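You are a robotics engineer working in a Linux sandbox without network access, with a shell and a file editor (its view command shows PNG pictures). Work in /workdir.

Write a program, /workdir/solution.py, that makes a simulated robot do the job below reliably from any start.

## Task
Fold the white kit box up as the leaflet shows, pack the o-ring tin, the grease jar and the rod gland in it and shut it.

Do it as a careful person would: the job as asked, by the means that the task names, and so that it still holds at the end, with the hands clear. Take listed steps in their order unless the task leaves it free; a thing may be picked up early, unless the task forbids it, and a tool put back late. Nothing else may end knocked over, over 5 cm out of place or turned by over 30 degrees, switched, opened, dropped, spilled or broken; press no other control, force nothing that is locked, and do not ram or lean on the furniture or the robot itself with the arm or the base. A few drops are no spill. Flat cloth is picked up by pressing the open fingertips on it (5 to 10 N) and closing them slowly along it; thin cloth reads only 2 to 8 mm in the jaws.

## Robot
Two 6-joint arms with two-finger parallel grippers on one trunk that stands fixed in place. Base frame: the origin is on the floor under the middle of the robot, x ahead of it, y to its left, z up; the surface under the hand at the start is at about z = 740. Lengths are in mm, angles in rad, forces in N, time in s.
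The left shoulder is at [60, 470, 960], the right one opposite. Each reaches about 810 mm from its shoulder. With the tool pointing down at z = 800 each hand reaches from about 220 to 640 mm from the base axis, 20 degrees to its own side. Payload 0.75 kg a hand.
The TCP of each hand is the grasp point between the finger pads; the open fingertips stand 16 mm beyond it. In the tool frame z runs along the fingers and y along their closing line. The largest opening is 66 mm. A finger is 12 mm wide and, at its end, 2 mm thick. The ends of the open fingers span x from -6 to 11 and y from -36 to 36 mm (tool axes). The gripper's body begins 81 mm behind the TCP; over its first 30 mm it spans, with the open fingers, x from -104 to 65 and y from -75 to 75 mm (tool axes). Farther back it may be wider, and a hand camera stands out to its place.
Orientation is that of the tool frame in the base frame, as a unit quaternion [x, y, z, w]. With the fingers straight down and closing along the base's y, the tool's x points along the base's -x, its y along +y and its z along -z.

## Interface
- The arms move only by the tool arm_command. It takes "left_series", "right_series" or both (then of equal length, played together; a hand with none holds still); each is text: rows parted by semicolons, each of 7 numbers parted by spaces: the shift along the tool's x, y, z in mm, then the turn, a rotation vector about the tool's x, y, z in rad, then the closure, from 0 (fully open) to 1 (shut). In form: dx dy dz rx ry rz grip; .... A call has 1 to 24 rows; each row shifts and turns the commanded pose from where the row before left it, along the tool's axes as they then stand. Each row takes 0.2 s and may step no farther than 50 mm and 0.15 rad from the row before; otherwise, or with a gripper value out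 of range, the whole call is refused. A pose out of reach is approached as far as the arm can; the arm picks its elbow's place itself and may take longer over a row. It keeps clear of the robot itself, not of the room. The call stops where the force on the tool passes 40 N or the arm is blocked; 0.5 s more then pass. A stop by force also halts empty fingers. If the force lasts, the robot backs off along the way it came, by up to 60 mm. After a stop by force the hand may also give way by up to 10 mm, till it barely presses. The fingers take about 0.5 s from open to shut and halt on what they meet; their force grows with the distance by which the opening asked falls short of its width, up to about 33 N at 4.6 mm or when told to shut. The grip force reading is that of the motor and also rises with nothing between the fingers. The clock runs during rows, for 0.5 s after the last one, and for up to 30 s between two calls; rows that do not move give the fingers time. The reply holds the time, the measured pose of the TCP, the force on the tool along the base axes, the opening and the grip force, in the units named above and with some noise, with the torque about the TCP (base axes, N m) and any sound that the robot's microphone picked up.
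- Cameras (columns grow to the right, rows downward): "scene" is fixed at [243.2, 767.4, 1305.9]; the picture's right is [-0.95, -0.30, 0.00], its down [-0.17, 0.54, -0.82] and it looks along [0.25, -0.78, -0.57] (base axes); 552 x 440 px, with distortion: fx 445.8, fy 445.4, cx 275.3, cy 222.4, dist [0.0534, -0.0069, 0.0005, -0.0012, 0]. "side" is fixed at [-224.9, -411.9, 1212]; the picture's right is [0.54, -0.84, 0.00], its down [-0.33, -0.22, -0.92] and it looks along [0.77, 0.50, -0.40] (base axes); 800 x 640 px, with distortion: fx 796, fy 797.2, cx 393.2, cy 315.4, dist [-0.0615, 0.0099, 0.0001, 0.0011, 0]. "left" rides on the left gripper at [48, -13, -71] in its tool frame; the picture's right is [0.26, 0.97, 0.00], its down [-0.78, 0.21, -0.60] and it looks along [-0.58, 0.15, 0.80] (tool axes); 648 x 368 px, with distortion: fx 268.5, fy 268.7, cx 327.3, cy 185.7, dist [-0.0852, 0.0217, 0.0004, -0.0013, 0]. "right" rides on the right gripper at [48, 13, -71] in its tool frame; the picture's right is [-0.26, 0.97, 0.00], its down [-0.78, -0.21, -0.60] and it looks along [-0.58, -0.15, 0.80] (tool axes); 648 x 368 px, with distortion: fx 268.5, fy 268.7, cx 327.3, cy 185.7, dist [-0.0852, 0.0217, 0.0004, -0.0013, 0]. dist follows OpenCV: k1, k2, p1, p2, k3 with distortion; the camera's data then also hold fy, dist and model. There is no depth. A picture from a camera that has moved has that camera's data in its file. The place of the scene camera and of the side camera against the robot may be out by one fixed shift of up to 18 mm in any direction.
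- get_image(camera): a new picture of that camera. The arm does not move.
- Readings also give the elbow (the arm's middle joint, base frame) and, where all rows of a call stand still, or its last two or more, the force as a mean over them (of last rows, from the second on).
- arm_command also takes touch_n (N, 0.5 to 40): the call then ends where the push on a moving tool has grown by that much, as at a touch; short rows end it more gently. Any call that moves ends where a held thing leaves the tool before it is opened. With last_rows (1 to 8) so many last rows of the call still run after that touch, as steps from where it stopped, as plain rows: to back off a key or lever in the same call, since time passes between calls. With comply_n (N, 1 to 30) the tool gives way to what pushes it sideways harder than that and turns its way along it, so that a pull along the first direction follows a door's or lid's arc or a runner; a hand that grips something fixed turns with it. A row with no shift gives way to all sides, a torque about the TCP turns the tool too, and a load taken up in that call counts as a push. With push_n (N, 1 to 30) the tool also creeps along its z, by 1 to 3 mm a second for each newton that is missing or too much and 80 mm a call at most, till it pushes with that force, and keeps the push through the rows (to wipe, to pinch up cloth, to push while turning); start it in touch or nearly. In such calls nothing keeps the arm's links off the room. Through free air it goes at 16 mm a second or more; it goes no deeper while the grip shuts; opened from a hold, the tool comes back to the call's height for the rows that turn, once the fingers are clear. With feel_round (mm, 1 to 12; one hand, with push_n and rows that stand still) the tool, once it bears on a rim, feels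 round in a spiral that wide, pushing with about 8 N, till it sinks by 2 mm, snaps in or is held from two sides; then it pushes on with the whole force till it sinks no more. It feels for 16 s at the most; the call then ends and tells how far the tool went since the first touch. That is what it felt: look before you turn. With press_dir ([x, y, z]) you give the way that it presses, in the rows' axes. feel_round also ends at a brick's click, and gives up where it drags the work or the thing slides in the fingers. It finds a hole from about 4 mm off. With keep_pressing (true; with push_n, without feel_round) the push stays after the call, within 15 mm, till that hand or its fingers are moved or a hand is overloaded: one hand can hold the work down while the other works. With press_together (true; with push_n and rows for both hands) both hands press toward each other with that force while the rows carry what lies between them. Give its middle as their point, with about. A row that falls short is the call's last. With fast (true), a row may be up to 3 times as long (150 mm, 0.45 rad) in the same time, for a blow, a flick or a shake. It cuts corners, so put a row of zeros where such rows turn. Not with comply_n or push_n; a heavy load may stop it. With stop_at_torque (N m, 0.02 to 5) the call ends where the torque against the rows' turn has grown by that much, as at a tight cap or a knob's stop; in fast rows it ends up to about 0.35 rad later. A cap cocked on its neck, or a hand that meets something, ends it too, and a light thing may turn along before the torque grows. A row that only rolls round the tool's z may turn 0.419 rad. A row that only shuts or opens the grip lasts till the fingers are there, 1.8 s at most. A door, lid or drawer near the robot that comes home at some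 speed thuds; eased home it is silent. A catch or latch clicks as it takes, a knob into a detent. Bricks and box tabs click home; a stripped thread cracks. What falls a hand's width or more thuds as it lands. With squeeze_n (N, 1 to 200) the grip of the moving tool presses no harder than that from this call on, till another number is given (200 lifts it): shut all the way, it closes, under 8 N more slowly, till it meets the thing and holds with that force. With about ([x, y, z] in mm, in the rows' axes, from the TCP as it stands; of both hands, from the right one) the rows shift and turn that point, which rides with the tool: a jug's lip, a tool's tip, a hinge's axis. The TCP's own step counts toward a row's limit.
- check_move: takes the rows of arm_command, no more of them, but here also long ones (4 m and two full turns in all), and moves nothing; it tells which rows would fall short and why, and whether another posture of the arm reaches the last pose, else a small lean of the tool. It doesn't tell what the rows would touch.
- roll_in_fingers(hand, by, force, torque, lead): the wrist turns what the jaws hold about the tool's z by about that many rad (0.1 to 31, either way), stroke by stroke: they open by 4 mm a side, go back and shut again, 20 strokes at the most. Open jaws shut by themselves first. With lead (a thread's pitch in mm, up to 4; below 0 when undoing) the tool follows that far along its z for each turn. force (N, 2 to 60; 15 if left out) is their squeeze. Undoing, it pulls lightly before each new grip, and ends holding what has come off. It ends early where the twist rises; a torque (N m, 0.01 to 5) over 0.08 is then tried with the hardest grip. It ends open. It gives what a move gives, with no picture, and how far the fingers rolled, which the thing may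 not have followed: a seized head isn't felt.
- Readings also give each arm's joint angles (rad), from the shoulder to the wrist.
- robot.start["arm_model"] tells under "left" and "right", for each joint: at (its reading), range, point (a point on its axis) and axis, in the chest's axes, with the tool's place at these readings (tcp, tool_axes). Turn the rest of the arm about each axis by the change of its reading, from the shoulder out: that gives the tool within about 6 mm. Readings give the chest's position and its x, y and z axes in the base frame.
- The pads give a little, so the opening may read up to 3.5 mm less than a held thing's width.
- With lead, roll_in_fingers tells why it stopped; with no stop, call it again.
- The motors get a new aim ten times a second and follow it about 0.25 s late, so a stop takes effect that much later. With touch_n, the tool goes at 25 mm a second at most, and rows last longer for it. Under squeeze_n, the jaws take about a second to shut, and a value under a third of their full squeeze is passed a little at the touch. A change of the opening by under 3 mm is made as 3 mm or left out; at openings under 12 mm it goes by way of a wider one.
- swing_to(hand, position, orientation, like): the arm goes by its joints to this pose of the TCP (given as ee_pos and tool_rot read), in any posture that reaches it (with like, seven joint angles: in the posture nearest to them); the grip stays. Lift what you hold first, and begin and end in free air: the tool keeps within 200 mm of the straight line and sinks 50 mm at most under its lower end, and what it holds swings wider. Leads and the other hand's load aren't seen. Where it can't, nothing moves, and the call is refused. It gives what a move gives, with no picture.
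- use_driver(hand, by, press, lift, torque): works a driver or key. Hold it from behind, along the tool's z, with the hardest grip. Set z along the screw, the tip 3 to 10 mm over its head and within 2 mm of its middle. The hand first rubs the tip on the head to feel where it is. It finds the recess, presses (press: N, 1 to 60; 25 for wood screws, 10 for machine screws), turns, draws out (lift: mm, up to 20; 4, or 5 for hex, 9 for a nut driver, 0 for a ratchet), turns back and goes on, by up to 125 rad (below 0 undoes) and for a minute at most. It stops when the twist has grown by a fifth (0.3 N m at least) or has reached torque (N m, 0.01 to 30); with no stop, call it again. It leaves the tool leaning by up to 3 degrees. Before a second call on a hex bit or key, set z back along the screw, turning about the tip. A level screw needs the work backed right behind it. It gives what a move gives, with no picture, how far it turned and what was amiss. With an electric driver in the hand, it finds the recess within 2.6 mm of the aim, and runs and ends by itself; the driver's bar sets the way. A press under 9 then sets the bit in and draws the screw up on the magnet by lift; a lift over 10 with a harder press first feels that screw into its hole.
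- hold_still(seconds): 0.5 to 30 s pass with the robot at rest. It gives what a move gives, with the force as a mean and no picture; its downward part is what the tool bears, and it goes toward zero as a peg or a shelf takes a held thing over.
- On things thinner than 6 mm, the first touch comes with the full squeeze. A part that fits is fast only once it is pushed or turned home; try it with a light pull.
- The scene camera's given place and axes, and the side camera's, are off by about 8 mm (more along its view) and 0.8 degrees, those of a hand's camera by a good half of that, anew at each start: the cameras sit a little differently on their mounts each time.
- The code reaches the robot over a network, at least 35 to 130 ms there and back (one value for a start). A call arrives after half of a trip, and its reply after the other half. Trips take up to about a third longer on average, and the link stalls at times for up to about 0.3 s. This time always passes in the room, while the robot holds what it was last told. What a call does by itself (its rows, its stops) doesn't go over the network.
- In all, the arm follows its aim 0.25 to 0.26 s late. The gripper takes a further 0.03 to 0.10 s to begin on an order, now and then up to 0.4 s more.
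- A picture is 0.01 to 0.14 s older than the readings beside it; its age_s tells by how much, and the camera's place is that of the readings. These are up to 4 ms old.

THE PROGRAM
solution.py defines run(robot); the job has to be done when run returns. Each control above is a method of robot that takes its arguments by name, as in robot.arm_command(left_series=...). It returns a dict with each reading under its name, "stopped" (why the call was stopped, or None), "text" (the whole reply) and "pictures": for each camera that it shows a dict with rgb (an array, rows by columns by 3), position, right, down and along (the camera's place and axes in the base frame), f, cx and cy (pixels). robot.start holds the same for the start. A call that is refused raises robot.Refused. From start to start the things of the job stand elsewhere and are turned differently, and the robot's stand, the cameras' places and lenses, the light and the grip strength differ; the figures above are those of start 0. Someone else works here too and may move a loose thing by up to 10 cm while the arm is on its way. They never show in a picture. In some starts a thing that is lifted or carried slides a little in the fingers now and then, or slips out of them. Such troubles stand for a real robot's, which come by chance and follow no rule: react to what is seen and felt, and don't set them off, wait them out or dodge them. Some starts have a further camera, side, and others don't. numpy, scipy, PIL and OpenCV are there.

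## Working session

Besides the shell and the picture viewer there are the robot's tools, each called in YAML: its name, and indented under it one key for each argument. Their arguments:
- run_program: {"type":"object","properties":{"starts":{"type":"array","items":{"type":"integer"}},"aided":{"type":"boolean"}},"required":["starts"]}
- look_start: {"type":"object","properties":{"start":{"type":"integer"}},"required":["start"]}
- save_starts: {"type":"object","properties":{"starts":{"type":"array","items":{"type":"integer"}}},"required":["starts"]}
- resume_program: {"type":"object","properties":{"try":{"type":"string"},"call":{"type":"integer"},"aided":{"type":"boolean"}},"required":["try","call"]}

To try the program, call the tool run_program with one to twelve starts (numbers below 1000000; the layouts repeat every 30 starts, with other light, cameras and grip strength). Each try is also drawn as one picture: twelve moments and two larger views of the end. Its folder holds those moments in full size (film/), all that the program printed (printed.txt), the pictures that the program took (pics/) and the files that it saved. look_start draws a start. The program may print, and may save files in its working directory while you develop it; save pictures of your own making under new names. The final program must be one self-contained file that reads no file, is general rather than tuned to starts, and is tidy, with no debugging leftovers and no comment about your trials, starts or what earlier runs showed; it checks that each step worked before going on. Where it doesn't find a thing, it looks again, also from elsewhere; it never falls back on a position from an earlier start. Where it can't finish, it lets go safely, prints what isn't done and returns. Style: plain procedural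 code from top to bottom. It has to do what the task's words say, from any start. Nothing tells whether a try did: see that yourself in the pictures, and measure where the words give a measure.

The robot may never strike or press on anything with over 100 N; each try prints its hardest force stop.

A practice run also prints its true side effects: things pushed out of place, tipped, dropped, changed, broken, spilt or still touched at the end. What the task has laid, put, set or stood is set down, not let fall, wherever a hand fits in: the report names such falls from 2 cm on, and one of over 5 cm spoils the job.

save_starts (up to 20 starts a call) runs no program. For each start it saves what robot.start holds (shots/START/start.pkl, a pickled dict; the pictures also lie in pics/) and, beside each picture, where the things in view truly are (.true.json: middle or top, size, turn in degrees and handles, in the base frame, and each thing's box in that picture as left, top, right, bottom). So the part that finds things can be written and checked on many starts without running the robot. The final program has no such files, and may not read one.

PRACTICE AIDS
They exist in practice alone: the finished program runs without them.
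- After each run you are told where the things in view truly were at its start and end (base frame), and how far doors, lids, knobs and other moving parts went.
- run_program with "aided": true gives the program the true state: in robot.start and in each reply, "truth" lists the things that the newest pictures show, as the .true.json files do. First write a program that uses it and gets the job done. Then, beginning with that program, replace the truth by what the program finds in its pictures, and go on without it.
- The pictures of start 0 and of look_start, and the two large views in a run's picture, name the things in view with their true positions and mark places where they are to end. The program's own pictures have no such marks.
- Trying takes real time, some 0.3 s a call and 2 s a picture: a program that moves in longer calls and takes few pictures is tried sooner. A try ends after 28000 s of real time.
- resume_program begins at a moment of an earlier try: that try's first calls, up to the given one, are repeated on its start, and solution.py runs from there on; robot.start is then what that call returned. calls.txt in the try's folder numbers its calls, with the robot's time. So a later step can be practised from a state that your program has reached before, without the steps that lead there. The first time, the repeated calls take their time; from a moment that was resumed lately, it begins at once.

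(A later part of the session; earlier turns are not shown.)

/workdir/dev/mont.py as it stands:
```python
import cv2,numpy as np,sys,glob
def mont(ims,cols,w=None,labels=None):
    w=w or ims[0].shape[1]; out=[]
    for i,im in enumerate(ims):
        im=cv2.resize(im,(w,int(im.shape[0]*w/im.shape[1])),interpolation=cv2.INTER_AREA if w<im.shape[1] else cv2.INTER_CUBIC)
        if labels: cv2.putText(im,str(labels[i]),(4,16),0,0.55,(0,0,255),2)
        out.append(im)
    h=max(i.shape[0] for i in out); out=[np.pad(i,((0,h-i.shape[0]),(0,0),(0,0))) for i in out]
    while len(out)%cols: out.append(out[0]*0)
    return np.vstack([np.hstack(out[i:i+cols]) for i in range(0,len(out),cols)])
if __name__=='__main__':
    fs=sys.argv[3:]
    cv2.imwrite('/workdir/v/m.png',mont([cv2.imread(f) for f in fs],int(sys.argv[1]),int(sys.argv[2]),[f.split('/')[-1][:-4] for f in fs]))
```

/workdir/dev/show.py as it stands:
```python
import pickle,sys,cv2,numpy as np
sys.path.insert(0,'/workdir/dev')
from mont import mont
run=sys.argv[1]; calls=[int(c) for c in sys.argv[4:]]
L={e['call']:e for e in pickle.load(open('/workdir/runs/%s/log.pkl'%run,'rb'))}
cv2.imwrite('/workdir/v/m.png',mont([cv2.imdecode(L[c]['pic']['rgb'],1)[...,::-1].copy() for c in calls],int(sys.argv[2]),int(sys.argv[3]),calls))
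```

run_program:
  starts: [108,168,198,60,61,62,65,66]
  aided: true

```text
start 108: the program ran to its end; ended at 286 s after 179 calls; force stops 0; side effects: none; picture: runs/093_start108/film.png
truly, at the start (base frame, mm): white kit box middle [295.0, 168.0, 741.0], turned 42.0 degrees; o-ring tin middle [534.0, 3.0, 751.0], turned 76.0 degrees; white kit box inside top [294.0, 169.0, 743.0], turned 42.0 degrees; grease jar middle [551.0, -161.0, 752.0], turned -159.0 degrees; rod gland middle [391.0, -51.0, 751.0], turned 113.0 degrees; white kit box right side middle [386.0, 251.0, 741.0], turned to 0.0 degrees (shut 90.0, open 0.0); white kit box front wall middle [372.0, 85.0, 741.0], turned to -0.0 degrees (shut 90.0, open 0.0); white kit box right front ear middle [462.0, 168.0, 741.0], turned to -0.0 degrees (shut 90.0, open 0.0); white kit box wall top middle [392.0, 62.0, 741.0], turned to -0.0 degrees (shut 90.0, open 0.0); white kit box left front ear middle [281.0, 2.0, 741.0], turned to -0.0 degrees (shut 90.0, open 0.0); white kit box inner wall middle [412.0, 41.0, 741.0], turned to -0.0 degrees (shut 90.0, open 0.0); white kit box back wall middle [219.0, 252.0, 741.0], turned to -0.0 degrees (shut 90.0, open 0.0); white kit box right back ear middle [310.0, 334.0, 741.0], turned to 0.0 degrees (shut 90.0, open 0.0); white kit box left side middle [205.0, 85.0, 741.0], turned to 0.0 degrees (shut 90.0, open 0.0); white kit box left back ear middle [129.0, 168.0, 741.0], turned to 0.0 degrees (shut 90.0, open 0.0); white kit box lid middle [146.0, 332.0, 741.0], turned to 0.0 degrees (shut 90.0, open 0.0)
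truly, at the end (base frame, mm): white kit box middle [423.0, 46.0, 742.0], turned 8.0 degrees; o-ring tin middle [659.0, -222.0, 751.0], turned 93.0 degrees; white kit box inside top [423.0, 47.0, 743.0], turned 8.0 degrees; grease jar middle [576.0, -234.0, 752.0], turned -167.0 degrees; rod gland middle [629.0, -152.0, 751.0], turned 50.0 degrees; white kit box left front ear middle [316.0, -82.0, 742.0], turned to 0.0 degrees (shut 90.0, open 0.0); white kit box lid flap middle [379.0, 367.0, 742.0], turned to 0.2 degrees (shut 90.0, open 0.0); white kit box left lid wing middle [281.0, 253.0, 742.0], turned to 0.4 degrees (shut 90.0, open 0.0); white kit box lid middle [393.0, 265.0, 741.0], turned to 0.0 degrees (shut 90.0, open 0.0); white kit box inner wall middle [446.0, -125.0, 742.0], turned to 0.0 degrees (shut 90.0, open 0.0); white kit box wall top middle [442.0, -96.0, 742.0], turned to 0.4 degrees (shut 90.0, open 0.0); white kit box front wall middle [438.0, -67.0, 741.0], turned to 0.0 degrees (shut 90.0, open 0.0); white kit box left side middle [301.0, 29.0, 742.0], turned to 0.1 degrees (shut 90.0, open 0.0); white kit box left back ear middle [286.0, 141.0, 742.0], turned to 0.2 degrees (shut 90.0, open 0.0); white kit box back wall middle [408.0, 158.0, 742.0], turned to -0.0 degrees (shut 90.0, open 0.0); white kit box right lid wing middle [504.0, 283.0, 742.0], turned to 0.4 degrees (shut 90.0, open 0.0)
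truly, parts that move: white kit box right side turns from 90 (shut) to 0 (open) degrees: 0 at the start, 0 to 0.1 on the way, 0.1 at the end; white kit box front wall turns from 90 (shut) to 0 (open) degrees: -0 at the start, -0.1 to -0 on the way, 0 at the end; white kit box right front ear turns from 90 (shut) to 0 (open) degrees: -0 at the start, -0 to 0.1 on the way, 0.1 at the end; white kit box wall top turns from 90 (shut) to 0 (open) degrees: -0 at the start, -0.1 to 0.4 on the way, 0.4 at the end; white kit box left front ear turns from 90 (shut) to 0 (open) degrees: -0 at the start, -0 to -0 on the way, 0 at the end; white kit box inner wall turns from 90 (shut) to 0 (open) degrees: -0 at the start, -0 to 0.1 on the way, 0 at the end; white kit box back wall turns from 90 (shut) to 0 (open) degrees: -0 at the start, -0.1 to -0 on the way, -0 at the end; white kit box right back ear turns from 90 (shut) to 0 (open) degrees: 0 at the start, 0 to 0 on the way, 0 at the end
making room for the blank: the rod gland is not where it should be; trying again
sliding the blank into reach: a pose is out of reach; trying again
sliding the blank into reach: a pose is out of reach; trying again
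Not done: sliding the blank into reach, and the steps after it.

start 168: the program ran to its end; ended at 1377 s after 712 calls; force stops 0; side effects: none; picture: runs/093_start168/film.png
truly, at the start (base frame, mm): white kit box middle [296.0, 168.0, 741.0], turned 42.0 degrees; o-ring tin middle [534.0, 3.0, 751.0], turned 75.0 degrees; white kit box inside top [294.0, 169.0, 743.0], turned 42.0 degrees; grease jar middle [551.0, -161.0, 752.0], turned -159.0 degrees; rod gland middle [391.0, -51.0, 751.0], turned 113.0 degrees; white kit box inner wall middle [412.0, 41.0, 741.0], turned to -0.0 degrees (shut 90.0, open 0.0); white kit box right side middle [386.0, 251.0, 741.0], turned to 0.0 degrees (shut 90.0, open 0.0); white kit box left front ear middle [281.0, 2.0, 741.0], turned to -0.0 degrees (shut 90.0, open 0.0); white kit box right front ear middle [462.0, 168.0, 741.0], turned to -0.0 degrees (shut 90.0, open 0.0); white kit box front wall middle [372.0, 84.0, 741.0], turned to -0.0 degrees (shut 90.0, open 0.0); white kit box wall top middle [392.0, 62.0, 741.0], turned to -0.0 degrees (shut 90.0, open 0.0); white kit box right back ear middle [310.0, 334.0, 741.0], turned to 0.0 degrees (shut 90.0, open 0.0); white kit box back wall middle [219.0, 252.0, 741.0], turned to -0.0 degrees (shut 90.0, open 0.0); white kit box left side middle [205.0, 85.0, 741.0], turned to 0.0 degrees (shut 90.0, open 0.0); white kit box left back ear middle [129.0, 168.0, 741.0], turned to 0.0 degrees (shut 90.0, open 0.0); white kit box lid middle [146.0, 332.0, 741.0], turned to 0.0 degrees (shut 90.0, open 0.0)
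truly, at the end (base frame, mm): white kit box middle [360.0, -8.0, 741.0], turned -14.0 degrees; o-ring tin middle [311.0, -7.0, 754.0], turned 16.0 degrees; white kit box inside top [360.0, -6.0, 743.0], turned -14.0 degrees; grease jar middle [368.0, 4.0, 755.0], turned 156.0 degrees; rod gland middle [412.0, -31.0, 754.0], turned 9.0 degrees; white kit box wall top middle [340.0, -89.0, 795.0], turned to 84.8 degrees (shut 90.0, open 0.0); white kit box front wall middle [339.0, -92.0, 768.0], turned to 89.5 degrees (shut 90.0, open 0.0); white kit box lid flap middle [342.0, -81.0, 773.0], turned to 87.6 degrees (shut 90.0, open 0.0); white kit box inner wall middle [341.0, -85.0, 769.0], turned to 94.4 degrees (shut 90.0, open 0.0); white kit box left front ear middle [275.0, -73.0, 768.0], turned to 89.6 degrees (shut 90.0, open 0.0); white kit box right front ear middle [405.0, -105.0, 768.0], turned to 89.6 degrees (shut 90.0, open 0.0); white kit box lid middle [362.0, -1.0, 795.0], turned to 92.1 degrees (shut 90.0, open 0.0); white kit box left lid wing middle [271.0, 18.0, 774.0], turned to 89.2 degrees (shut 90.0, open 0.0); white kit box left side middle [266.0, 15.0, 768.0], turned to 90.4 degrees (shut 90.0, open 0.0); white kit box right lid wing middle [451.0, -26.0, 774.0], turned to 88.8 degrees (shut 90.0, open 0.0); white kit box right side middle [454.0, -31.0, 768.0], turned to 89.9 degrees (shut 90.0, open 0.0)
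truly, parts that move: white kit box inner wall turns from 90 (shut) to 0 (open) degrees: -0 at the start, -0 to 109.5 on the way, 94.4 at the end; white kit box right side turns from 90 (shut) to 0 (open) degrees: 0 at the start, 0 to 151.4 on the way, 89.9 at the end; white kit box left front ear turns from 90 (shut) to 0 (open) degrees: -0 at the start, -73.4 to 156.5 on the way, 89.6 at the end; white kit box right front ear turns from 90 (shut) to 0 (open) degrees: -0 at the start, -45 to 156.5 on the way, 89.6 at the end; white kit box front wall turns from 90 (shut) to 0 (open) degrees: -0 at the start, -0.3 to 90.5 on the way, 89.5 at the end; white kit box wall top turns from 90 (shut) to 0 (open) degrees: -0 at the start, -0.1 to 98.2 on the way, 84.8 at the end; white kit box right back ear turns from 90 (shut) to 0 (open) degrees: 0 at the start, -44.9 to 156.7 on the way, 89.5 at the end; white kit box back wall turns from 90 (shut) to 0 (open) degrees: -0 at the start, -3.7 to 90.5 on the way, 87.6 at the end
making room for the blank: the rod gland is not where it should be; trying again
packing the o-ring tin: the o-ring tin is not where it should be; trying again
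packing the rod gland: the jaws missed the rod gland; trying again
The box is folded, packed and shut.

start 198: the program ran to its end; ended at 1341 s after 698 calls; force stops 0; side effects: none; picture: runs/093_start198/film.png
truly, at the start (base frame, mm): white kit box middle [295.0, 168.0, 741.0], turned 42.0 degrees; o-ring tin middle [534.0, 3.0, 751.0], turned 76.0 degrees; white kit box inside top [294.0, 169.0, 743.0], turned 42.0 degrees; grease jar middle [551.0, -161.0, 752.0], turned -159.0 degrees; rod gland middle [391.0, -51.0, 751.0], turned 113.0 degrees; white kit box right side middle [386.0, 251.0, 741.0], turned to 0.0 degrees (shut 90.0, open 0.0); white kit box right front ear middle [462.0, 168.0, 741.0], turned to -0.0 degrees (shut 90.0, open 0.0); white kit box front wall middle [372.0, 85.0, 741.0], turned to -0.0 degrees (shut 90.0, open 0.0); white kit box right back ear middle [310.0, 334.0, 741.0], turned to 0.0 degrees (shut 90.0, open 0.0); white kit box wall top middle [392.0, 62.0, 741.0], turned to -0.0 degrees (shut 90.0, open 0.0); white kit box back wall middle [219.0, 252.0, 741.0], turned to -0.0 degrees (shut 90.0, open 0.0); white kit box inner wall middle [412.0, 41.0, 741.0], turned to -0.0 degrees (shut 90.0, open 0.0); white kit box left side middle [205.0, 85.0, 741.0], turned to 0.0 degrees (shut 90.0, open 0.0); white kit box left front ear middle [281.0, 2.0, 741.0], turned to -0.0 degrees (shut 90.0, open 0.0); white kit box left back ear middle [129.0, 168.0, 741.0], turned to 0.0 degrees (shut 90.0, open 0.0); white kit box right lid wing middle [227.0, 410.0, 741.0], turned to 0.0 degrees (shut 90.0, open 0.0)
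truly, at the end (base frame, mm): white kit box middle [357.0, -6.0, 741.0], turned -15.0 degrees; o-ring tin middle [307.0, -3.0, 754.0], turned 97.0 degrees; white kit box inside top [357.0, -4.0, 743.0], turned -15.0 degrees; grease jar middle [364.0, 7.0, 755.0], turned 154.0 degrees; rod gland middle [683.0, -80.0, 751.0], turned 55.0 degrees; white kit box lid flap middle [424.0, 253.0, 875.0], turned to 70.2 degrees (shut 90.0, open 0.0); white kit box wall top middle [336.0, -86.0, 795.0], turned to 84.7 degrees (shut 90.0, open 0.0); white kit box left lid wing middle [317.0, 205.0, 831.0], turned to 89.3 degrees (shut 90.0, open 0.0); white kit box front wall middle [335.0, -90.0, 768.0], turned to 89.5 degrees (shut 90.0, open 0.0); white kit box inner wall middle [337.0, -83.0, 769.0], turned to 94.5 degrees (shut 90.0, open 0.0); white kit box left front ear middle [271.0, -69.0, 768.0], turned to 89.6 degrees (shut 90.0, open 0.0); white kit box right front ear middle [401.0, -103.0, 768.0], turned to 89.6 degrees (shut 90.0, open 0.0); white kit box lid middle [408.0, 190.0, 812.0], turned to -1.2 degrees (shut 90.0, open 0.0); white kit box left side middle [264.0, 19.0, 768.0], turned to 89.9 degrees (shut 90.0, open 0.0); white kit box right lid wing middle [495.0, 159.0, 831.0], turned to 88.9 degrees (shut 90.0, open 0.0); white kit box right side middle [450.0, -30.0, 768.0], turned to 89.8 degrees (shut 90.0, open 0.0)
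truly, parts that move: white kit box right side turns from 90 (shut) to 0 (open) degrees: 0 at the start, 0 to 158.4 on the way, 89.8 at the end; white kit box right front ear turns from 90 (shut) to 0 (open) degrees: -0 at the start, -69.4 to 156 on the way, 89.6 at the end; white kit box front wall turns from 90 (shut) to 0 (open) degrees: -0 at the start, -0.1 to 90.5 on the way, 89.5 at the end; white kit box right back ear turns from 90 (shut) to 0 (open) degrees: 0 at the start, -66.7 to 156.8 on the way, 89.5 at the end; white kit box wall top turns from 90 (shut) to 0 (open) degrees: -0 at the start, -0.2 to 98.1 on the way, 84.7 at the end; white kit box back wall turns from 90 (shut) to 0 (open) degrees: -0 at the start, -3.8 to 88.2 on the way, 32.1 at the end; white kit box inner wall turns from 90 (shut) to 0 (open) degrees: -0 at the start, -0 to 108.8 on the way, 94.5 at the end; white kit box left side turns from 90 (shut) to 0 (open) degrees: 0 at the start, 0 to 158.8 on the way, 89.9 at the end
packing the rod gland: the jaws missed the rod gland; trying again
packing the rod gland: a pose is out of reach; trying again
packing the rod gland: a pose is out of reach; trying again
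packing the rod gland: a pose is out of reach; trying again
packing the rod gland: a pose is out of reach; trying again
Not done: packing the rod gland, and the steps after it.

start 60: the program ran to its end; ended at 1091 s after 557 calls; force stops 0; side effects: none; picture: runs/093_start60/film.png
truly, at the start (base frame, mm): white kit box middle [455.0, 49.0, 741.0], turned 8.0 degrees; o-ring tin middle [486.0, -245.0, 751.0], turned 2.0 degrees; white kit box inside top [455.0, 51.0, 743.0], turned 8.0 degrees; grease jar middle [586.0, -260.0, 752.0], turned -37.0 degrees; rod gland middle [350.0, -176.0, 751.0], turned -132.0 degrees; white kit box left side middle [333.0, 32.0, 741.0], turned to 0.0 degrees (shut 90.0, open 0.0); white kit box left back ear middle [318.0, 143.0, 741.0], turned to 0.0 degrees (shut 90.0, open 0.0); white kit box left front ear middle [349.0, -80.0, 741.0], turned to -0.0 degrees (shut 90.0, open 0.0); white kit box back wall middle [439.0, 161.0, 741.0], turned to -0.0 degrees (shut 90.0, open 0.0); white kit box left lid wing middle [312.0, 256.0, 741.0], turned to 0.0 degrees (shut 90.0, open 0.0); white kit box inner wall middle [479.0, -122.0, 741.0], turned to -0.0 degrees (shut 90.0, open 0.0); white kit box wall top middle [475.0, -93.0, 741.0], turned to -0.0 degrees (shut 90.0, open 0.0); white kit box front wall middle [470.0, -63.0, 741.0], turned to -0.0 degrees (shut 90.0, open 0.0); white kit box lid middle [424.0, 268.0, 741.0], turned to 0.0 degrees (shut 90.0, open 0.0); white kit box right side middle [577.0, 66.0, 741.0], turned to 0.0 degrees (shut 90.0, open 0.0); white kit box right back ear middle [561.0, 177.0, 741.0], turned to 0.0 degrees (shut 90.0, open 0.0)
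truly, at the end (base frame, mm): white kit box middle [360.0, -15.0, 741.0], turned -16.0 degrees; o-ring tin middle [310.0, -11.0, 754.0], turned -41.0 degrees; white kit box inside top [361.0, -13.0, 743.0], turned -16.0 degrees; grease jar middle [368.0, -4.0, 755.0], turned -74.0 degrees; rod gland middle [408.0, -37.0, 754.0], turned 167.0 degrees; white kit box wall top middle [338.0, -95.0, 795.0], turned to 85.4 degrees (shut 90.0, open 0.0); white kit box front wall middle [337.0, -99.0, 768.0], turned to 89.5 degrees (shut 90.0, open 0.0); white kit box inner wall middle [339.0, -92.0, 769.0], turned to 93.8 degrees (shut 90.0, open 0.0); white kit box left front ear middle [273.0, -77.0, 768.0], turned to 89.6 degrees (shut 90.0, open 0.0); white kit box lid flap middle [340.0, -87.0, 770.0], turned to 86.8 degrees (shut 90.0, open 0.0); white kit box right front ear middle [402.0, -113.0, 768.0], turned to 89.6 degrees (shut 90.0, open 0.0); white kit box lid middle [362.0, -8.0, 793.0], turned to 93.0 degrees (shut 90.0, open 0.0); white kit box left lid wing middle [272.0, 14.0, 773.0], turned to 89.4 degrees (shut 90.0, open 0.0); white kit box left side middle [267.0, 11.0, 768.0], turned to 90.2 degrees (shut 90.0, open 0.0); white kit box right lid wing middle [450.0, -36.0, 773.0], turned to 88.1 degrees (shut 90.0, open 0.0); white kit box right side middle [453.0, -41.0, 768.0], turned to 90.0 degrees (shut 90.0, open 0.0)
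truly, parts that move: white kit box left side turns from 90 (shut) to 0 (open) degrees: 0 at the start, 0 to 158 on the way, 90.2 at the end; white kit box left back ear turns from 90 (shut) to 0 (open) degrees: 0 at the start, -67.2 to 157.2 on the way, 89.7 at the end; white kit box left front ear turns from 90 (shut) to 0 (open) degrees: -0 at the start, -67.3 to 156.5 on the way, 89.6 at the end; white kit box back wall turns from 90 (shut) to 0 (open) degrees: -0 at the start, -2.7 to 90.5 on the way, 87.7 at the end; white kit box left lid wing turns from 90 (shut) to 0 (open) degrees: 0 at the start, 0 to 153.6 on the way, 89.4 at the end; white kit box inner wall turns from 90 (shut) to 0 (open) degrees: -0 at the start, -0 to 106.7 on the way, 93.8 at the end; white kit box wall top turns from 90 (shut) to 0 (open) degrees: -0 at the start, -0.1 to 98.1 on the way, 85.4 at the end; white kit box front wall turns from 90 (shut) to 0 (open) degrees: -0 at the start, -0.1 to 90.5 on the way, 89.5 at the end
The box is folded, packed and shut.

start 61: the program ran to its end; ended at 1149 s after 585 calls; force stops 0; side effects: none; picture: runs/093_start61/film.png
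truly, at the start (base frame, mm): white kit box middle [406.0, 84.0, 741.0], turned -5.0 degrees; o-ring tin middle [422.0, -319.0, 751.0], turned -129.0 degrees; white kit box inside top [406.0, 85.0, 743.0], turned -5.0 degrees; grease jar middle [303.0, -162.0, 752.0], turned -130.0 degrees; rod gland middle [499.0, -224.0, 751.0], turned -173.0 degrees; white kit box left side middle [284.0, 95.0, 741.0], turned to 0.0 degrees (shut 90.0, open 0.0); white kit box front wall middle [396.0, -29.0, 741.0], turned to -0.0 degrees (shut 90.0, open 0.0); white kit box left front ear middle [273.0, -17.0, 741.0], turned to -0.0 degrees (shut 90.0, open 0.0); white kit box wall top middle [393.0, -59.0, 741.0], turned to -0.0 degrees (shut 90.0, open 0.0); white kit box back wall middle [417.0, 196.0, 741.0], turned to -0.0 degrees (shut 90.0, open 0.0); white kit box left back ear middle [294.0, 207.0, 741.0], turned to 0.0 degrees (shut 90.0, open 0.0); white kit box inner wall middle [390.0, -88.0, 741.0], turned to -0.0 degrees (shut 90.0, open 0.0); white kit box right side middle [529.0, 72.0, 741.0], turned to 0.0 degrees (shut 90.0, open 0.0); white kit box right front ear middle [518.0, -40.0, 741.0], turned to -0.0 degrees (shut 90.0, open 0.0); white kit box right back ear middle [539.0, 184.0, 741.0], turned to 0.0 degrees (shut 90.0, open 0.0); white kit box lid middle [427.0, 304.0, 741.0], turned to 0.0 degrees (shut 90.0, open 0.0)
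truly, at the end (base frame, mm): white kit box middle [364.0, -17.0, 741.0], turned -16.0 degrees; o-ring tin middle [315.0, -12.0, 754.0], turned -167.0 degrees; white kit box inside top [365.0, -15.0, 743.0], turned -16.0 degrees; grease jar middle [370.0, -6.0, 755.0], turned 164.0 degrees; rod gland middle [413.0, -39.0, 754.0], turned 142.0 degrees; white kit box wall top middle [341.0, -97.0, 795.0], turned to 86.2 degrees (shut 90.0, open 0.0); white kit box front wall middle [340.0, -101.0, 768.0], turned to 89.5 degrees (shut 90.0, open 0.0); white kit box left front ear middle [277.0, -79.0, 768.0], turned to 89.6 degrees (shut 90.0, open 0.0); white kit box inner wall middle [342.0, -94.0, 769.0], turned to 93.1 degrees (shut 90.0, open 0.0); white kit box lid flap middle [344.0, -89.0, 770.0], turned to 86.7 degrees (shut 90.0, open 0.0); white kit box right front ear middle [406.0, -116.0, 768.0], turned to 89.6 degrees (shut 90.0, open 0.0); white kit box lid middle [366.0, -10.0, 793.0], turned to 93.1 degrees (shut 90.0, open 0.0); white kit box left lid wing middle [277.0, 12.0, 773.0], turned to 89.4 degrees (shut 90.0, open 0.0); white kit box left side middle [271.0, 9.0, 768.0], turned to 89.9 degrees (shut 90.0, open 0.0); white kit box right lid wing middle [454.0, -39.0, 773.0], turned to 88.1 degrees (shut 90.0, open 0.0); white kit box right side middle [457.0, -43.0, 768.0], turned to 90.1 degrees (shut 90.0, open 0.0)
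truly, parts that move: white kit box left side turns from 90 (shut) to 0 (open) degrees: 0 at the start, 0 to 158.9 on the way, 89.9 at the end; white kit box front wall turns from 90 (shut) to 0 (open) degrees: -0 at the start, -0.1 to 90.5 on the way, 89.5 at the end; white kit box left front ear turns from 90 (shut) to 0 (open) degrees: -0 at the start, -71.4 to 156.4 on the way, 89.6 at the end; white kit box wall top turns from 90 (shut) to 0 (open) degrees: -0 at the start, -0.2 to 98.2 on the way, 86.2 at the end; white kit box back wall turns from 90 (shut) to 0 (open) degrees: -0 at the start, -2.1 to 90.5 on the way, 87.6 at the end; white kit box left back ear turns from 90 (shut) to 0 (open) degrees: 0 at the start, -71.4 to 156.9 on the way, 89.5 at the end; white kit box inner wall turns from 90 (shut) to 0 (open) degrees: -0 at the start, -0 to 104.9 on the way, 93.1 at the end; white kit box right side turns from 90 (shut) to 0 (open) degrees: 0 at the start, 0 to 158.6 on the way, 90.1 at the end
The box is folded, packed and shut.

start 62: the program ran to its end; ended at 1161 s after 587 calls; force stops 0; side effects: none; picture: runs/093_start62/film.png
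truly, at the start (base frame, mm): white kit box middle [327.0, 68.0, 741.0], turned -17.0 degrees; o-ring tin middle [379.0, -245.0, 751.0], turned -63.0 degrees; white kit box inside top [328.0, 69.0, 743.0], turned -17.0 degrees; grease jar middle [431.0, -143.0, 752.0], turned -85.0 degrees; rod gland middle [525.0, -182.0, 751.0], turned -127.0 degrees; white kit box right side middle [445.0, 32.0, 741.0], turned to 0.0 degrees (shut 90.0, open 0.0); white kit box back wall middle [361.0, 176.0, 741.0], turned to -0.0 degrees (shut 90.0, open 0.0); white kit box front wall middle [294.0, -41.0, 741.0], turned to -0.0 degrees (shut 90.0, open 0.0); white kit box left side middle [210.0, 104.0, 741.0], turned to 0.0 degrees (shut 90.0, open 0.0); white kit box wall top middle [286.0, -69.0, 741.0], turned to -0.0 degrees (shut 90.0, open 0.0); white kit box right back ear middle [478.0, 139.0, 741.0], turned to 0.0 degrees (shut 90.0, open 0.0); white kit box right front ear middle [412.0, -76.0, 741.0], turned to -0.0 degrees (shut 90.0, open 0.0); white kit box inner wall middle [277.0, -97.0, 741.0], turned to -0.0 degrees (shut 90.0, open 0.0); white kit box left back ear middle [243.0, 211.0, 741.0], turned to 0.0 degrees (shut 90.0, open 0.0); white kit box left front ear middle [177.0, -4.0, 741.0], turned to -0.0 degrees (shut 90.0, open 0.0); white kit box lid middle [392.0, 279.0, 741.0], turned to 0.0 degrees (shut 90.0, open 0.0)
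truly, at the end (base frame, mm): white kit box middle [366.0, -9.0, 741.0], turned -15.0 degrees; o-ring tin middle [317.0, -5.0, 754.0], turned -113.0 degrees; white kit box inside top [367.0, -7.0, 743.0], turned -15.0 degrees; grease jar middle [373.0, 2.0, 755.0], turned -142.0 degrees; rod gland middle [414.0, -32.0, 754.0], turned 171.0 degrees; white kit box wall top middle [344.0, -89.0, 795.0], turned to 85.4 degrees (shut 90.0, open 0.0); white kit box front wall middle [343.0, -92.0, 768.0], turned to 89.5 degrees (shut 90.0, open 0.0); white kit box lid flap middle [346.0, -81.0, 773.0], turned to 87.4 degrees (shut 90.0, open 0.0); white kit box inner wall middle [345.0, -85.0, 769.0], turned to 93.8 degrees (shut 90.0, open 0.0); white kit box left front ear middle [279.0, -71.0, 768.0], turned to 89.6 degrees (shut 90.0, open 0.0); white kit box right front ear middle [409.0, -107.0, 768.0], turned to 89.6 degrees (shut 90.0, open 0.0); white kit box lid middle [368.0, -2.0, 795.0], turned to 92.3 degrees (shut 90.0, open 0.0); white kit box left lid wing middle [278.0, 19.0, 774.0], turned to 88.9 degrees (shut 90.0, open 0.0); white kit box left side middle [273.0, 17.0, 768.0], turned to 89.7 degrees (shut 90.0, open 0.0); white kit box right lid wing middle [457.0, -30.0, 774.0], turned to 88.2 degrees (shut 90.0, open 0.0); white kit box right side middle [459.0, -34.0, 768.0], turned to 90.5 degrees (shut 90.0, open 0.0)
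truly, parts that move: white kit box right side turns from 90 (shut) to 0 (open) degrees: 0 at the start, 0 to 159.1 on the way, 90.5 at the end; white kit box back wall turns from 90 (shut) to 0 (open) degrees: -0 at the start, -3.6 to 90.5 on the way, 87.6 at the end; white kit box front wall turns from 90 (shut) to 0 (open) degrees: -0 at the start, -0.1 to 90.5 on the way, 89.5 at the end; white kit box left side turns from 90 (shut) to 0 (open) degrees: 0 at the start, 0 to 151.4 on the way, 89.7 at the end; white kit box wall top turns from 90 (shut) to 0 (open) degrees: -0 at the start, -0.1 to 98.3 on the way, 85.4 at the end; white kit box right back ear turns from 90 (shut) to 0 (open) degrees: 0 at the start, -67.7 to 156.4 on the way, 89.6 at the end; white kit box right front ear turns from 90 (shut) to 0 (open) degrees: -0 at the start, -72 to 155.3 on the way, 89.6 at the end; white kit box inner wall turns from 90 (shut) to 0 (open) degrees: -0 at the start, -0 to 109.7 on the way, 93.8 at the end
making room for the blank: the jaws missed the rod gland; trying again
The box is folded, packed and shut.

start 65: the program ran to its end; ended at 1177 s after 599 calls; force stops 0; side effects: none; picture: runs/093_start65/film.png
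truly, at the start (base frame, mm): white kit box middle [413.0, 46.0, 741.0], turned -23.0 degrees; o-ring tin middle [331.0, -240.0, 751.0], turned 60.0 degrees; white kit box inside top [413.0, 48.0, 743.0], turned -23.0 degrees; grease jar middle [575.0, -118.0, 752.0], turned -82.0 degrees; rod gland middle [534.0, -320.0, 751.0], turned -17.0 degrees; white kit box inner wall middle [344.0, -112.0, 741.0], turned to -0.0 degrees (shut 90.0, open 0.0); white kit box wall top middle [356.0, -85.0, 741.0], turned to -0.0 degrees (shut 90.0, open 0.0); white kit box left side middle [300.0, 95.0, 741.0], turned to 0.0 degrees (shut 90.0, open 0.0); white kit box left front ear middle [255.0, -8.0, 741.0], turned to -0.0 degrees (shut 90.0, open 0.0); white kit box front wall middle [368.0, -58.0, 741.0], turned to -0.0 degrees (shut 90.0, open 0.0); white kit box right front ear middle [481.0, -106.0, 741.0], turned to -0.0 degrees (shut 90.0, open 0.0); white kit box left back ear middle [344.0, 198.0, 741.0], turned to 0.0 degrees (shut 90.0, open 0.0); white kit box back wall middle [458.0, 150.0, 741.0], turned to -0.0 degrees (shut 90.0, open 0.0); white kit box right side middle [526.0, -3.0, 741.0], turned to 0.0 degrees (shut 90.0, open 0.0); white kit box left lid wing middle [398.0, 297.0, 741.0], turned to 0.0 degrees (shut 90.0, open 0.0); white kit box right back ear middle [570.0, 101.0, 741.0], turned to 0.0 degrees (shut 90.0, open 0.0)
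truly, at the end (base frame, mm): white kit box middle [370.0, -15.0, 741.0], turned -15.0 degrees; o-ring tin middle [321.0, -11.0, 754.0], turned 5.0 degrees; white kit box inside top [371.0, -14.0, 743.0], turned -15.0 degrees; grease jar middle [378.0, -5.0, 755.0], turned -132.0 degrees; rod gland middle [417.0, -39.0, 754.0], turned -50.0 degrees; white kit box wall top middle [348.0, -96.0, 795.0], turned to 85.7 degrees (shut 90.0, open 0.0); white kit box front wall middle [347.0, -99.0, 768.0], turned to 89.5 degrees (shut 90.0, open 0.0); white kit box lid flap middle [350.0, -88.0, 774.0], turned to 87.9 degrees (shut 90.0, open 0.0); white kit box inner wall middle [349.0, -92.0, 769.0], turned to 93.5 degrees (shut 90.0, open 0.0); white kit box left front ear middle [283.0, -78.0, 768.0], turned to 89.6 degrees (shut 90.0, open 0.0); white kit box right front ear middle [413.0, -113.0, 768.0], turned to 89.6 degrees (shut 90.0, open 0.0); white kit box lid middle [372.0, -8.0, 795.0], turned to 91.8 degrees (shut 90.0, open 0.0); white kit box left lid wing middle [282.0, 12.0, 775.0], turned to 90.0 degrees (shut 90.0, open 0.0); white kit box left side middle [277.0, 10.0, 768.0], turned to 89.9 degrees (shut 90.0, open 0.0); white kit box right lid wing middle [460.0, -36.0, 775.0], turned to 88.4 degrees (shut 90.0, open 0.0); white kit box right side middle [463.0, -41.0, 768.0], turned to 89.9 degrees (shut 90.0, open 0.0)
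truly, parts that move: white kit box inner wall turns from 90 (shut) to 0 (open) degrees: -0 at the start, -0 to 108.7 on the way, 93.5 at the end; white kit box wall top turns from 90 (shut) to 0 (open) degrees: -0 at the start, -0.2 to 98.1 on the way, 85.7 at the end; white kit box left side turns from 90 (shut) to 0 (open) degrees: 0 at the start, 0 to 159.1 on the way, 89.9 at the end; white kit box left front ear turns from 90 (shut) to 0 (open) degrees: -0 at the start, -71.9 to 156.8 on the way, 89.6 at the end; white kit box front wall turns from 90 (shut) to 0 (open) degrees: -0 at the start, -0.1 to 90.5 on the way, 89.5 at the end; white kit box right front ear turns from 90 (shut) to 0 (open) degrees: -0 at the start, -71.6 to 155.5 on the way, 89.6 at the end; white kit box left back ear turns from 90 (shut) to 0 (open) degrees: 0 at the start, -71.9 to 156.6 on the way, 89.5 at the end; white kit box back wall turns from 90 (shut) to 0 (open) degrees: -0 at the start, -1.7 to 90.5 on the way, 87.6 at the end
The box is folded, packed and shut.

start 66: the program ran to its end; ended at 1212 s after 590 calls; force stops 1, the hardest at 40 N; side effects: none; picture: runs/093_start66/film.png
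truly, at the start (base frame, mm): white kit box middle [455.0, 185.0, 741.0], turned 11.0 degrees; o-ring tin middle [289.0, -164.0, 751.0], turned -85.0 degrees; white kit box inside top [455.0, 186.0, 743.0], turned 11.0 degrees; grease jar middle [384.0, -243.0, 752.0], turned 120.0 degrees; rod gland middle [501.0, -144.0, 751.0], turned 26.0 degrees; white kit box left front ear middle [355.0, 52.0, 741.0], turned to -0.0 degrees (shut 90.0, open 0.0); white kit box left side middle [334.0, 162.0, 741.0], turned to 0.0 degrees (shut 90.0, open 0.0); white kit box front wall middle [476.0, 73.0, 741.0], turned to -0.0 degrees (shut 90.0, open 0.0); white kit box wall top middle [482.0, 44.0, 741.0], turned to -0.0 degrees (shut 90.0, open 0.0); white kit box inner wall middle [487.0, 15.0, 741.0], turned to -0.0 degrees (shut 90.0, open 0.0); white kit box left back ear middle [314.0, 273.0, 741.0], turned to 0.0 degrees (shut 90.0, open 0.0); white kit box back wall middle [434.0, 296.0, 741.0], turned to -0.0 degrees (shut 90.0, open 0.0); white kit box right front ear middle [597.0, 97.0, 741.0], turned to -0.0 degrees (shut 90.0, open 0.0); white kit box right side middle [576.0, 207.0, 741.0], turned to 0.0 degrees (shut 90.0, open 0.0); white kit box left lid wing middle [303.0, 385.0, 741.0], turned to 0.0 degrees (shut 90.0, open 0.0); white kit box right back ear middle [555.0, 318.0, 741.0], turned to 0.0 degrees (shut 90.0, open 0.0)
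truly, at the end (base frame, mm): white kit box middle [365.0, -12.0, 741.0], turned -15.0 degrees; o-ring tin middle [314.0, -6.0, 754.0], turned -133.0 degrees; white kit box inside top [365.0, -10.0, 743.0], turned -15.0 degrees; grease jar middle [371.0, 1.0, 755.0], turned 71.0 degrees; rod gland middle [413.0, -34.0, 754.0], turned -25.0 degrees; white kit box wall top middle [343.0, -92.0, 795.0], turned to 84.3 degrees (shut 90.0, open 0.0); white kit box front wall middle [342.0, -96.0, 768.0], turned to 89.5 degrees (shut 90.0, open 0.0); white kit box lid flap middle [345.0, -84.0, 773.0], turned to 87.6 degrees (shut 90.0, open 0.0); white kit box inner wall middle [344.0, -89.0, 769.0], turned to 94.9 degrees (shut 90.0, open 0.0); white kit box left front ear middle [278.0, -75.0, 768.0], turned to 89.6 degrees (shut 90.0, open 0.0); white kit box right front ear middle [408.0, -109.0, 768.0], turned to 89.6 degrees (shut 90.0, open 0.0); white kit box lid middle [367.0, -5.0, 795.0], turned to 92.1 degrees (shut 90.0, open 0.0); white kit box left lid wing middle [276.0, 16.0, 774.0], turned to 89.3 degrees (shut 90.0, open 0.0); white kit box left side middle [271.0, 13.0, 768.0], turned to 90.1 degrees (shut 90.0, open 0.0); white kit box right lid wing middle [455.0, -32.0, 774.0], turned to 88.1 degrees (shut 90.0, open 0.0); white kit box right side middle [458.0, -36.0, 768.0], turned to 90.0 degrees (shut 90.0, open 0.0)
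truly, parts that move: white kit box left front ear turns from 90 (shut) to 0 (open) degrees: -0 at the start, -71.7 to 156.4 on the way, 89.6 at the end; white kit box left side turns from 90 (shut) to 0 (open) degrees: 0 at the start, 0 to 159 on the way, 90.1 at the end; white kit box front wall turns from 90 (shut) to 0 (open) degrees: -0 at the start, -0.1 to 90.5 on the way, 89.5 at the end; white kit box wall top turns from 90 (shut) to 0 (open) degrees: -0 at the start, -0.1 to 97.9 on the way, 84.3 at the end; white kit box inner wall turns from 90 (shut) to 0 (open) degrees: -0 at the start, -0 to 109.9 on the way, 94.9 at the end; white kit box left back ear turns from 90 (shut) to 0 (open) degrees: 0 at the start, -71.7 to 156.8 on the way, 89.5 at the end; white kit box back wall turns from 90 (shut) to 0 (open) degrees: -0 at the start, -2.3 to 90.5 on the way, 87.6 at the end; white kit box right front ear turns from 90 (shut) to 0 (open) degrees: -0 at the start, -70.5 to 155.9 on the way, 89.6 at the end
sliding the blank into reach: stopped in row 16 (left hand): the force on the tool passed its limit at 40 N (the readings are from after the stop); the commanded pose is now the measured one; trying again
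The box is folded, packed and shut.
```

```bash
cd /workdir; grep -E "\* (items|print|look)" runs/093_start108/log.txt | cut -c1-130 | head -24; grep -A12 "\* look 4" runs/093_start108/log.txt | cut -c1-170 | head -40; echo; grep -E "\* (items|print)" runs/093_start168/log.txt | cut -c1-130 | grep -B2 print;  grep -B12 -A12 "print packing the rod gland: the jaws" runs/093_start198/log.txt | cut -c1-170
```

```text
#30 * items o0.93(539,-4)e5,-7 g0.94(556,-165)e5,-4 r0.86(397,-53)e6,-2
#32 * items g0.94(556,-167)e5,-6
#42 * items g0.95(580,-240)e4,-6
#49 * items o0.93(538,-4)e4,-7 g0.94(580,-239)e4,-5 r0.87(397,-54)e6,-3
#60 * items o0.91(539,-3)e5,-6 g0.95(580,-240)e4,-6 r0.88(397,-54)e6,-3
#62 * items r0.91(396,-55)e5,-4
#72 * items r0.42(630,-160)e1,-8
#72 * print making room for the blank: the rod gland is not where it should be; trying again
#82 * items o0.91(539,-3)e5,-6 g0.94(581,-240)e5,-6 r0.85(634,-158)e5,-6
#93 * items o0.93(538,-3)e4,-6 g0.94(580,-241)e4,-7 r0.82(634,-157)e5,-5
#95 * items o0.71(537,-2)e3,-5
#105 * items o0.89(662,-229)e3,-7
#112 * items o0.94(663,-230)e4,-8 g0.95(579,-240)e3,-6 r0.82(633,-158)e4,-6
#114 * look 304 166 41.8 q0.80 off -0.2 6 -7 
#122 * print sliding the blank into reach: a pose is out of reach; trying again
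#131 * look 305 169 42.2 q0.82 off -0.8 5 -7 
#139 * print sliding the blank into reach: a pose is out of reach; trying again
#148 * look 305 170 42.5 q0.80 off -0.5 6 -7 
#165 * look 333 62 34.3 q0.86 off -0.7 5 -6 
#179 * look 431 44 7.1 q0.97 off -0.9 7 -3 
#179 * print Not done: sliding the blank into reach, and the steps after it.
#179 * look 431 44 7.1 q0.97 off -0.9 7 -3 
#179 * print Not done: sliding the blank into reach, and the steps after it.
#179 * end sim 286 real 149 Sun Dec 27 14:39:14 2026

#62 * items r0.87(395,-54)e4,-3
#72 * items r0.46(628,-161)e-0,-8
#72 * print making room for the blank: the rod gland is not where it should be; trying again
--
#567 * items o0.66(659,-239)e-1,-7
#577 * items o0.47(530,-149)e-0,-6
#577 * print packing the o-ring tin: the o-ring tin is not where it should be; trying again
--
#653 * items o0.91(317,-6)e6,-0 g0.91(374,4)e6,-1 r0.82(562,-169)e2,-5
#655 * items r0.90(562,-169)e2,-5
#657 * print packing the rod gland: the jaws missed the rod gland; trying again
--
#680 * items r0.91(418,-31)e5,-3
#689 * items o0.91(317,-5)e5,-0 g0.90(374,5)e5,-1 r0.72(418,-31)e5,-3
#712 * print The box is folded, packed and shut.
#583     put_down/look_down_on/travel r t=1167 at [-14.4  13.1 110.5] err [-0.5 -0.9 -0.8] F [11.8, 22.6, -4.5] op 65.6 d 563
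#584 * items g0.79(372,5)e8,-2
#585     put_down/withdraw/move r t=1168 at [-14.5  13.6 126.3] err [-0.6 -0.4  0. ] F [0.4, -0.5, -7.9] op 65.6 d 566
#586     put_down/withdraw/travel r t=1172 at [ -27.  -218.   265.5] err [-0.   0.   0.5] F [7.8, 11.7, 3.9] op 65.6 d 394
#588 * look 364 -7 -15.0 q0.91 off -0.0 7 1 
#589     find_items/travel r t=1176 at [  57.1 -225.8  290.1] err [0.4 0.7 0.1] F [-11.9, -8.6, -5.9] op 65.6 d 485
#591     find_items/travel r t=1178 at [ -5.1 -68.8 259.8] err [ 1.5 -1.4 -0.2] F [-12.2, -19.3, -6.4] op 65.6 d 562
#593     find_items/travel r t=1182 at [ -25.8 -216.7  264.8] err [ 0.5  0.9 -0.2] F [7.8, 11.9, 2.7] op 65.6 d 394
#593 * items o0.90(313,-3)e6,-0 g0.78(371,6)e7,-1 r0.84(629,-155)e3,-4
#594     pick_up/look_down_on/travel r t=1185 at [ 263.7 -103.3   99. ] err [-0.3  1.5 -1.1] F [-15.7, -8.2, 2.7] op 65.6 d 529
#595 * items r0.89(630,-155)e4,-4
#596     park/pick_up/move r t=1188 at [295.8 -75.   19.5] err [ 0.5  0.3 -0.9] F [-11.6, -6.2, 5.5] op 65.6 d 569
#597 * print packing the rod gland: the jaws missed the rod gland; trying again
#598     pack_and_shut/let_go r t=1191 at [298.1 -73.1  18.8] err [ 1.4  1.4 -0.3] F [-23.3, -12.5, 5.6] op 0.0 d 570
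#599     let_go/move r t=1192 at [280.1 -90.6  68.2] err [-0.2 -0.5 -1.1] F [20.6, 13.1, -5.0] op 0.0 d 548
#600     let_go/withdraw/move r t=1194 at [281.5 -89.5 121.1] err [1.2 0.6 1.1] F [-2.0, -0.8, -8.4] op 0.0 d 553
#601     let_go/withdraw/travel r t=1197 at [ -26.4 -218.7  265.7] err [-0.  -1.   0.7] F [7.8, 10.1, 1.8] op 66.0 d 394
#603 * look 365 -7 -14.9 q0.90 off 0.1 8 1 
#604     find_items/travel r t=1201 at [  55.8 -226.4  290.7] err [0.8 0.3 0.7] F [-11.0, -8.1, -5.9] op 66.0 d 485
#606     find_items/travel r t=1203 at [ -6.8 -68.4 260. ] err [ 1.3 -0.8 -0. ] F [-12.4, -19.8, -7.8] op 66.0 d 562
#608     find_items/travel r t=1206 at [  81.2 -364.4  288.7] err [-0.3  0.1 -1.3] F [13.7, 5.2, 2.7] op 66.0 d 425
#610     find_items/travel r t=1209 at [ 130.8 -196.9  289.4] err [ 1.1 -0.5 -0.6] F [-15.4, -11.6, -7.2] op 66.0 d 547
#612     find_items/travel r t=1211 at [ -36.8 -232.1  291. ] err [ 0.2 -1.5  1. ] F [10.2, 12.1, 2.4] op 66.0 d 471
#614     find_items/travel r t=1214 at [ -27.8 -217.8  265.4] err [0.2 0.  0.4] F [8.0, 11.6, 3.5] op 66.0 d 394
#614 * items o0.91(313,-3)e6,-0 g0.77(371,6)e7,-1 r0.66(689,-86)e6,-6
```

```bash
cd /workdir; sed -n '/^#114 \* look/,/^#131/p' runs/093_start108/log.txt | cut -c1-200; sed -n '/^#148 \* look/,/^#179/p' runs/093_start108/log.txt | grep -E "slide_blank( |/hold_down)" | cut -c1-200;  sed -n '/^#614 \* items/,/^#635/p' runs/093_start198/log.txt | cut -c1-200 | head -8; python3 dev/show.py 093_start108 2 640 72 95; cp v/m.png v/m1.png;  python3 dev/show.py 093_start168 2 640 567 577; python3 -c "
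import cv2,numpy as np; cv2.imwrite('v/m.png',np.vstack([cv2.imread('v/m1.png'),cv2.imread('v/m.png')]))"
```

```text
#114 * look 304 166 41.8 q0.80 off -0.2 6 -7 
#115     hold_down/come_down/travel r t=182 at [ -57.2 -169.4  121.8] err [-0.2  1.1  1.8] F [-8.5, -15.7, 1.5] op 0.0 d 516
#117     hold_down/come_down/move r t=184 at [ -61.7 -170.9   27.4] err [-4.8 -0.4 -2.9] F [-4.6, -8.9, 4.9] op 0.0 d 508
#118     slide_blank/hold_down r t=186 at [ -58.3 -169.9   21.2] err [-1.4  0.6  0.9] F [1.9, 4.4, 18.2] op 0.0 d 508
#119     hold_down/come_down/travel l t=189 at [ 55.6 145.6 120.2] err [ 0.1 -1.6  0.2] F [3.0, -0.8, 7.6] op 0.0 d 264
#121     hold_down/come_down/move l t=191 at [ 54.2 148.7  30.7] err [-1.2  1.5  1.9] F [3.1, -3.1, 5.9] op 0.0 d 244
#122 >> ["left hand out of reach, approached as far as the arm can: row 3 (row 3: the arm would meet the robot's body; short by 4.0 mm and 0.0 rad)"]
#122     slide_blank/hold_down l t=192 at [ 53.9 149.   21.9] err [0. 0. 0.] F [3.9, -0.3, 6.9] op 0.0 d 242
#122 * print sliding the blank into reach: a pose is out of reach; trying again
#123     fold_tray/let_go l t=193 at [ 53.7 149.2  21.8] err [-0.1  0.2 -0.1] F [2.3, -0.6, 7.0] op 0.0 d 242
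#124     let_go/move l t=195 at [ 53.5 151.7  74.8] err [-0.3  2.8 -2. ] F [-2.7, 0.0, -11.3] op 0.0 d 249
#125     fold_tray/let_go r t=196 at [ -59.2 -170.3   21.7] err [-1.  -0.4  0.5] F [1.6, 2.0, -5.2] op 0.0 d 507
#126     let_go/move r t=197 at [ -74.3 -174.3   74. ] err [-0.3 -0.6  0.2] F [10.1, 14.6, -6.3] op 0.0 d 493
#127     let_go/withdraw/move l t=199 at [ 54.9 151.7 117.5] err [ 1.1  2.8 -2.5] F [-1.8, -0.1, -9.7] op 0.0 d 262
#128     let_go/withdraw/move r t=200 at [ -73.  -173.2  120.7] err [1.  0.5 0.7] F [-0.1, -0.3, -7.1] op 0.0 d 499
#129     let_go/withdraw/travel l t=203 at [122.4  97.3 305.9] err [ 0.9 -0.1 -4.1] F [0.2, -0.6, -9.6] op 66.0 d 418
#129     let_go/withdraw/travel r t=203 at [-268.9 -264.6  266.1] err [-1.3  1.   1.1] F [7.6, 11.6, 0.6] op 66.0 d 394
#131 * look 305 169 42.2 q0.82 off -0.8 5 -7 
#152     slide_blank/hold_down r t=236 at [ -59.8 -171.1   21.2] err [-2.3 -0.5  0.8] F [2.3, 4.0, 16.9] op 0.0 d 506
#156     slide_blank/hold_down l t=243 at [ 52.9 146.7  21.9] err [-2.5 -0.5  3.1] F [1.2, -2.2, 7.8] op 0.0 d 241
#157     slide_blank/hold_down l t=244 at [ 52.9 147.   21.7] err [-2.5 -0.2  4.5] F [2.0, -3.1, 8.2] op 0.0 d 241
#158     slide_blank/hold_down l t=245 at [ 52.9 147.3  21.7] err [-2.4  0.1  5.9] F [1.4, -1.4, 7.0] op 0.0 d 241
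#159     slide_blank/hold_down l t=246 at [ 52.8 147.5  21.7] err [-2.6  0.3  7.5] F [2.1, -0.8, 6.4] op 0.0 d 241
#160     slide_blank r t=252 at [-150.6 -276.6   19.8] err [-2.1  0.5  1. ] F [-11.5, -12.2, 5.6] op 0.0 d 465
#160     slide_blank l t=252 at [ 154.4 -133.6   17. ] err [-0.8  0.5  1.8] F [-0.6, 2.6, 5.4] op 0.0 d 509
#169     slide_blank/hold_down r t=267 at [ -54.6 -114.4   19.5] err [-2.2 -0.3  0.8] F [0.4, 0.3, 20.3] op 0.0 d 503
#173     slide_blank/hold_down l t=274 at [ 56.1 148.6  18.6] err [ 0.6  1.4 -0.2] F [0.0, 0.5, 16.2] op 0.0 d 346
#174     slide_blank r t=278 at [ -34.1 -144.6   19.5] err [-0.9 -4.4  0.5] F [-11.4, -17.2, 16.3] op 0.0 d 509
#174     slide_blank l t=278 at [212.1   4.7  19.7] err [-0.3  1.5  0.2] F [-16.1, 10.7, 12.5] op 0.0 d 508
#614 * items o0.91(313,-3)e6,-0 g0.77(371,6)e7,-1 r0.66(689,-86)e6,-6
#615     pick_up/look_down_on/travel r t=1218 at [284.1 -43.1  79.1] err [-0.1  1.3 -0.9] F [-17.0, -9.6, 5.2] op 66.0 d 527
#616 * items r0.80(688,-84)e5,-4
#617 >> ['right hand out of reach, approached as far as the arm can: row 10 (row 10: joint 2 at its end (1 is at the shoulder); short by 10.0 mm and 0.0 rad)']
#617     park/pick_up/move r t=1220 at [330.6   7.2  44.9] err [0. 0. 0.] F [4.4, 1.9, 4.7] op 66.0 d 594
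#617 * print packing the rod gland: a pose is out of reach; trying again
#618     pack_and_shut/let_go r t=1221 at [330.2   7.2  43.2] err [-0.4  0.  -1.7] F [-0.2, -0.7, 4.8] op 66.0 d 594
#620     let_go/move r t=1224 at [300.7 -24.   64.8] err [ -2.9  -3.1 -18.9] F [21.6, 14.4, -8.2] op 66.0 d 555
```

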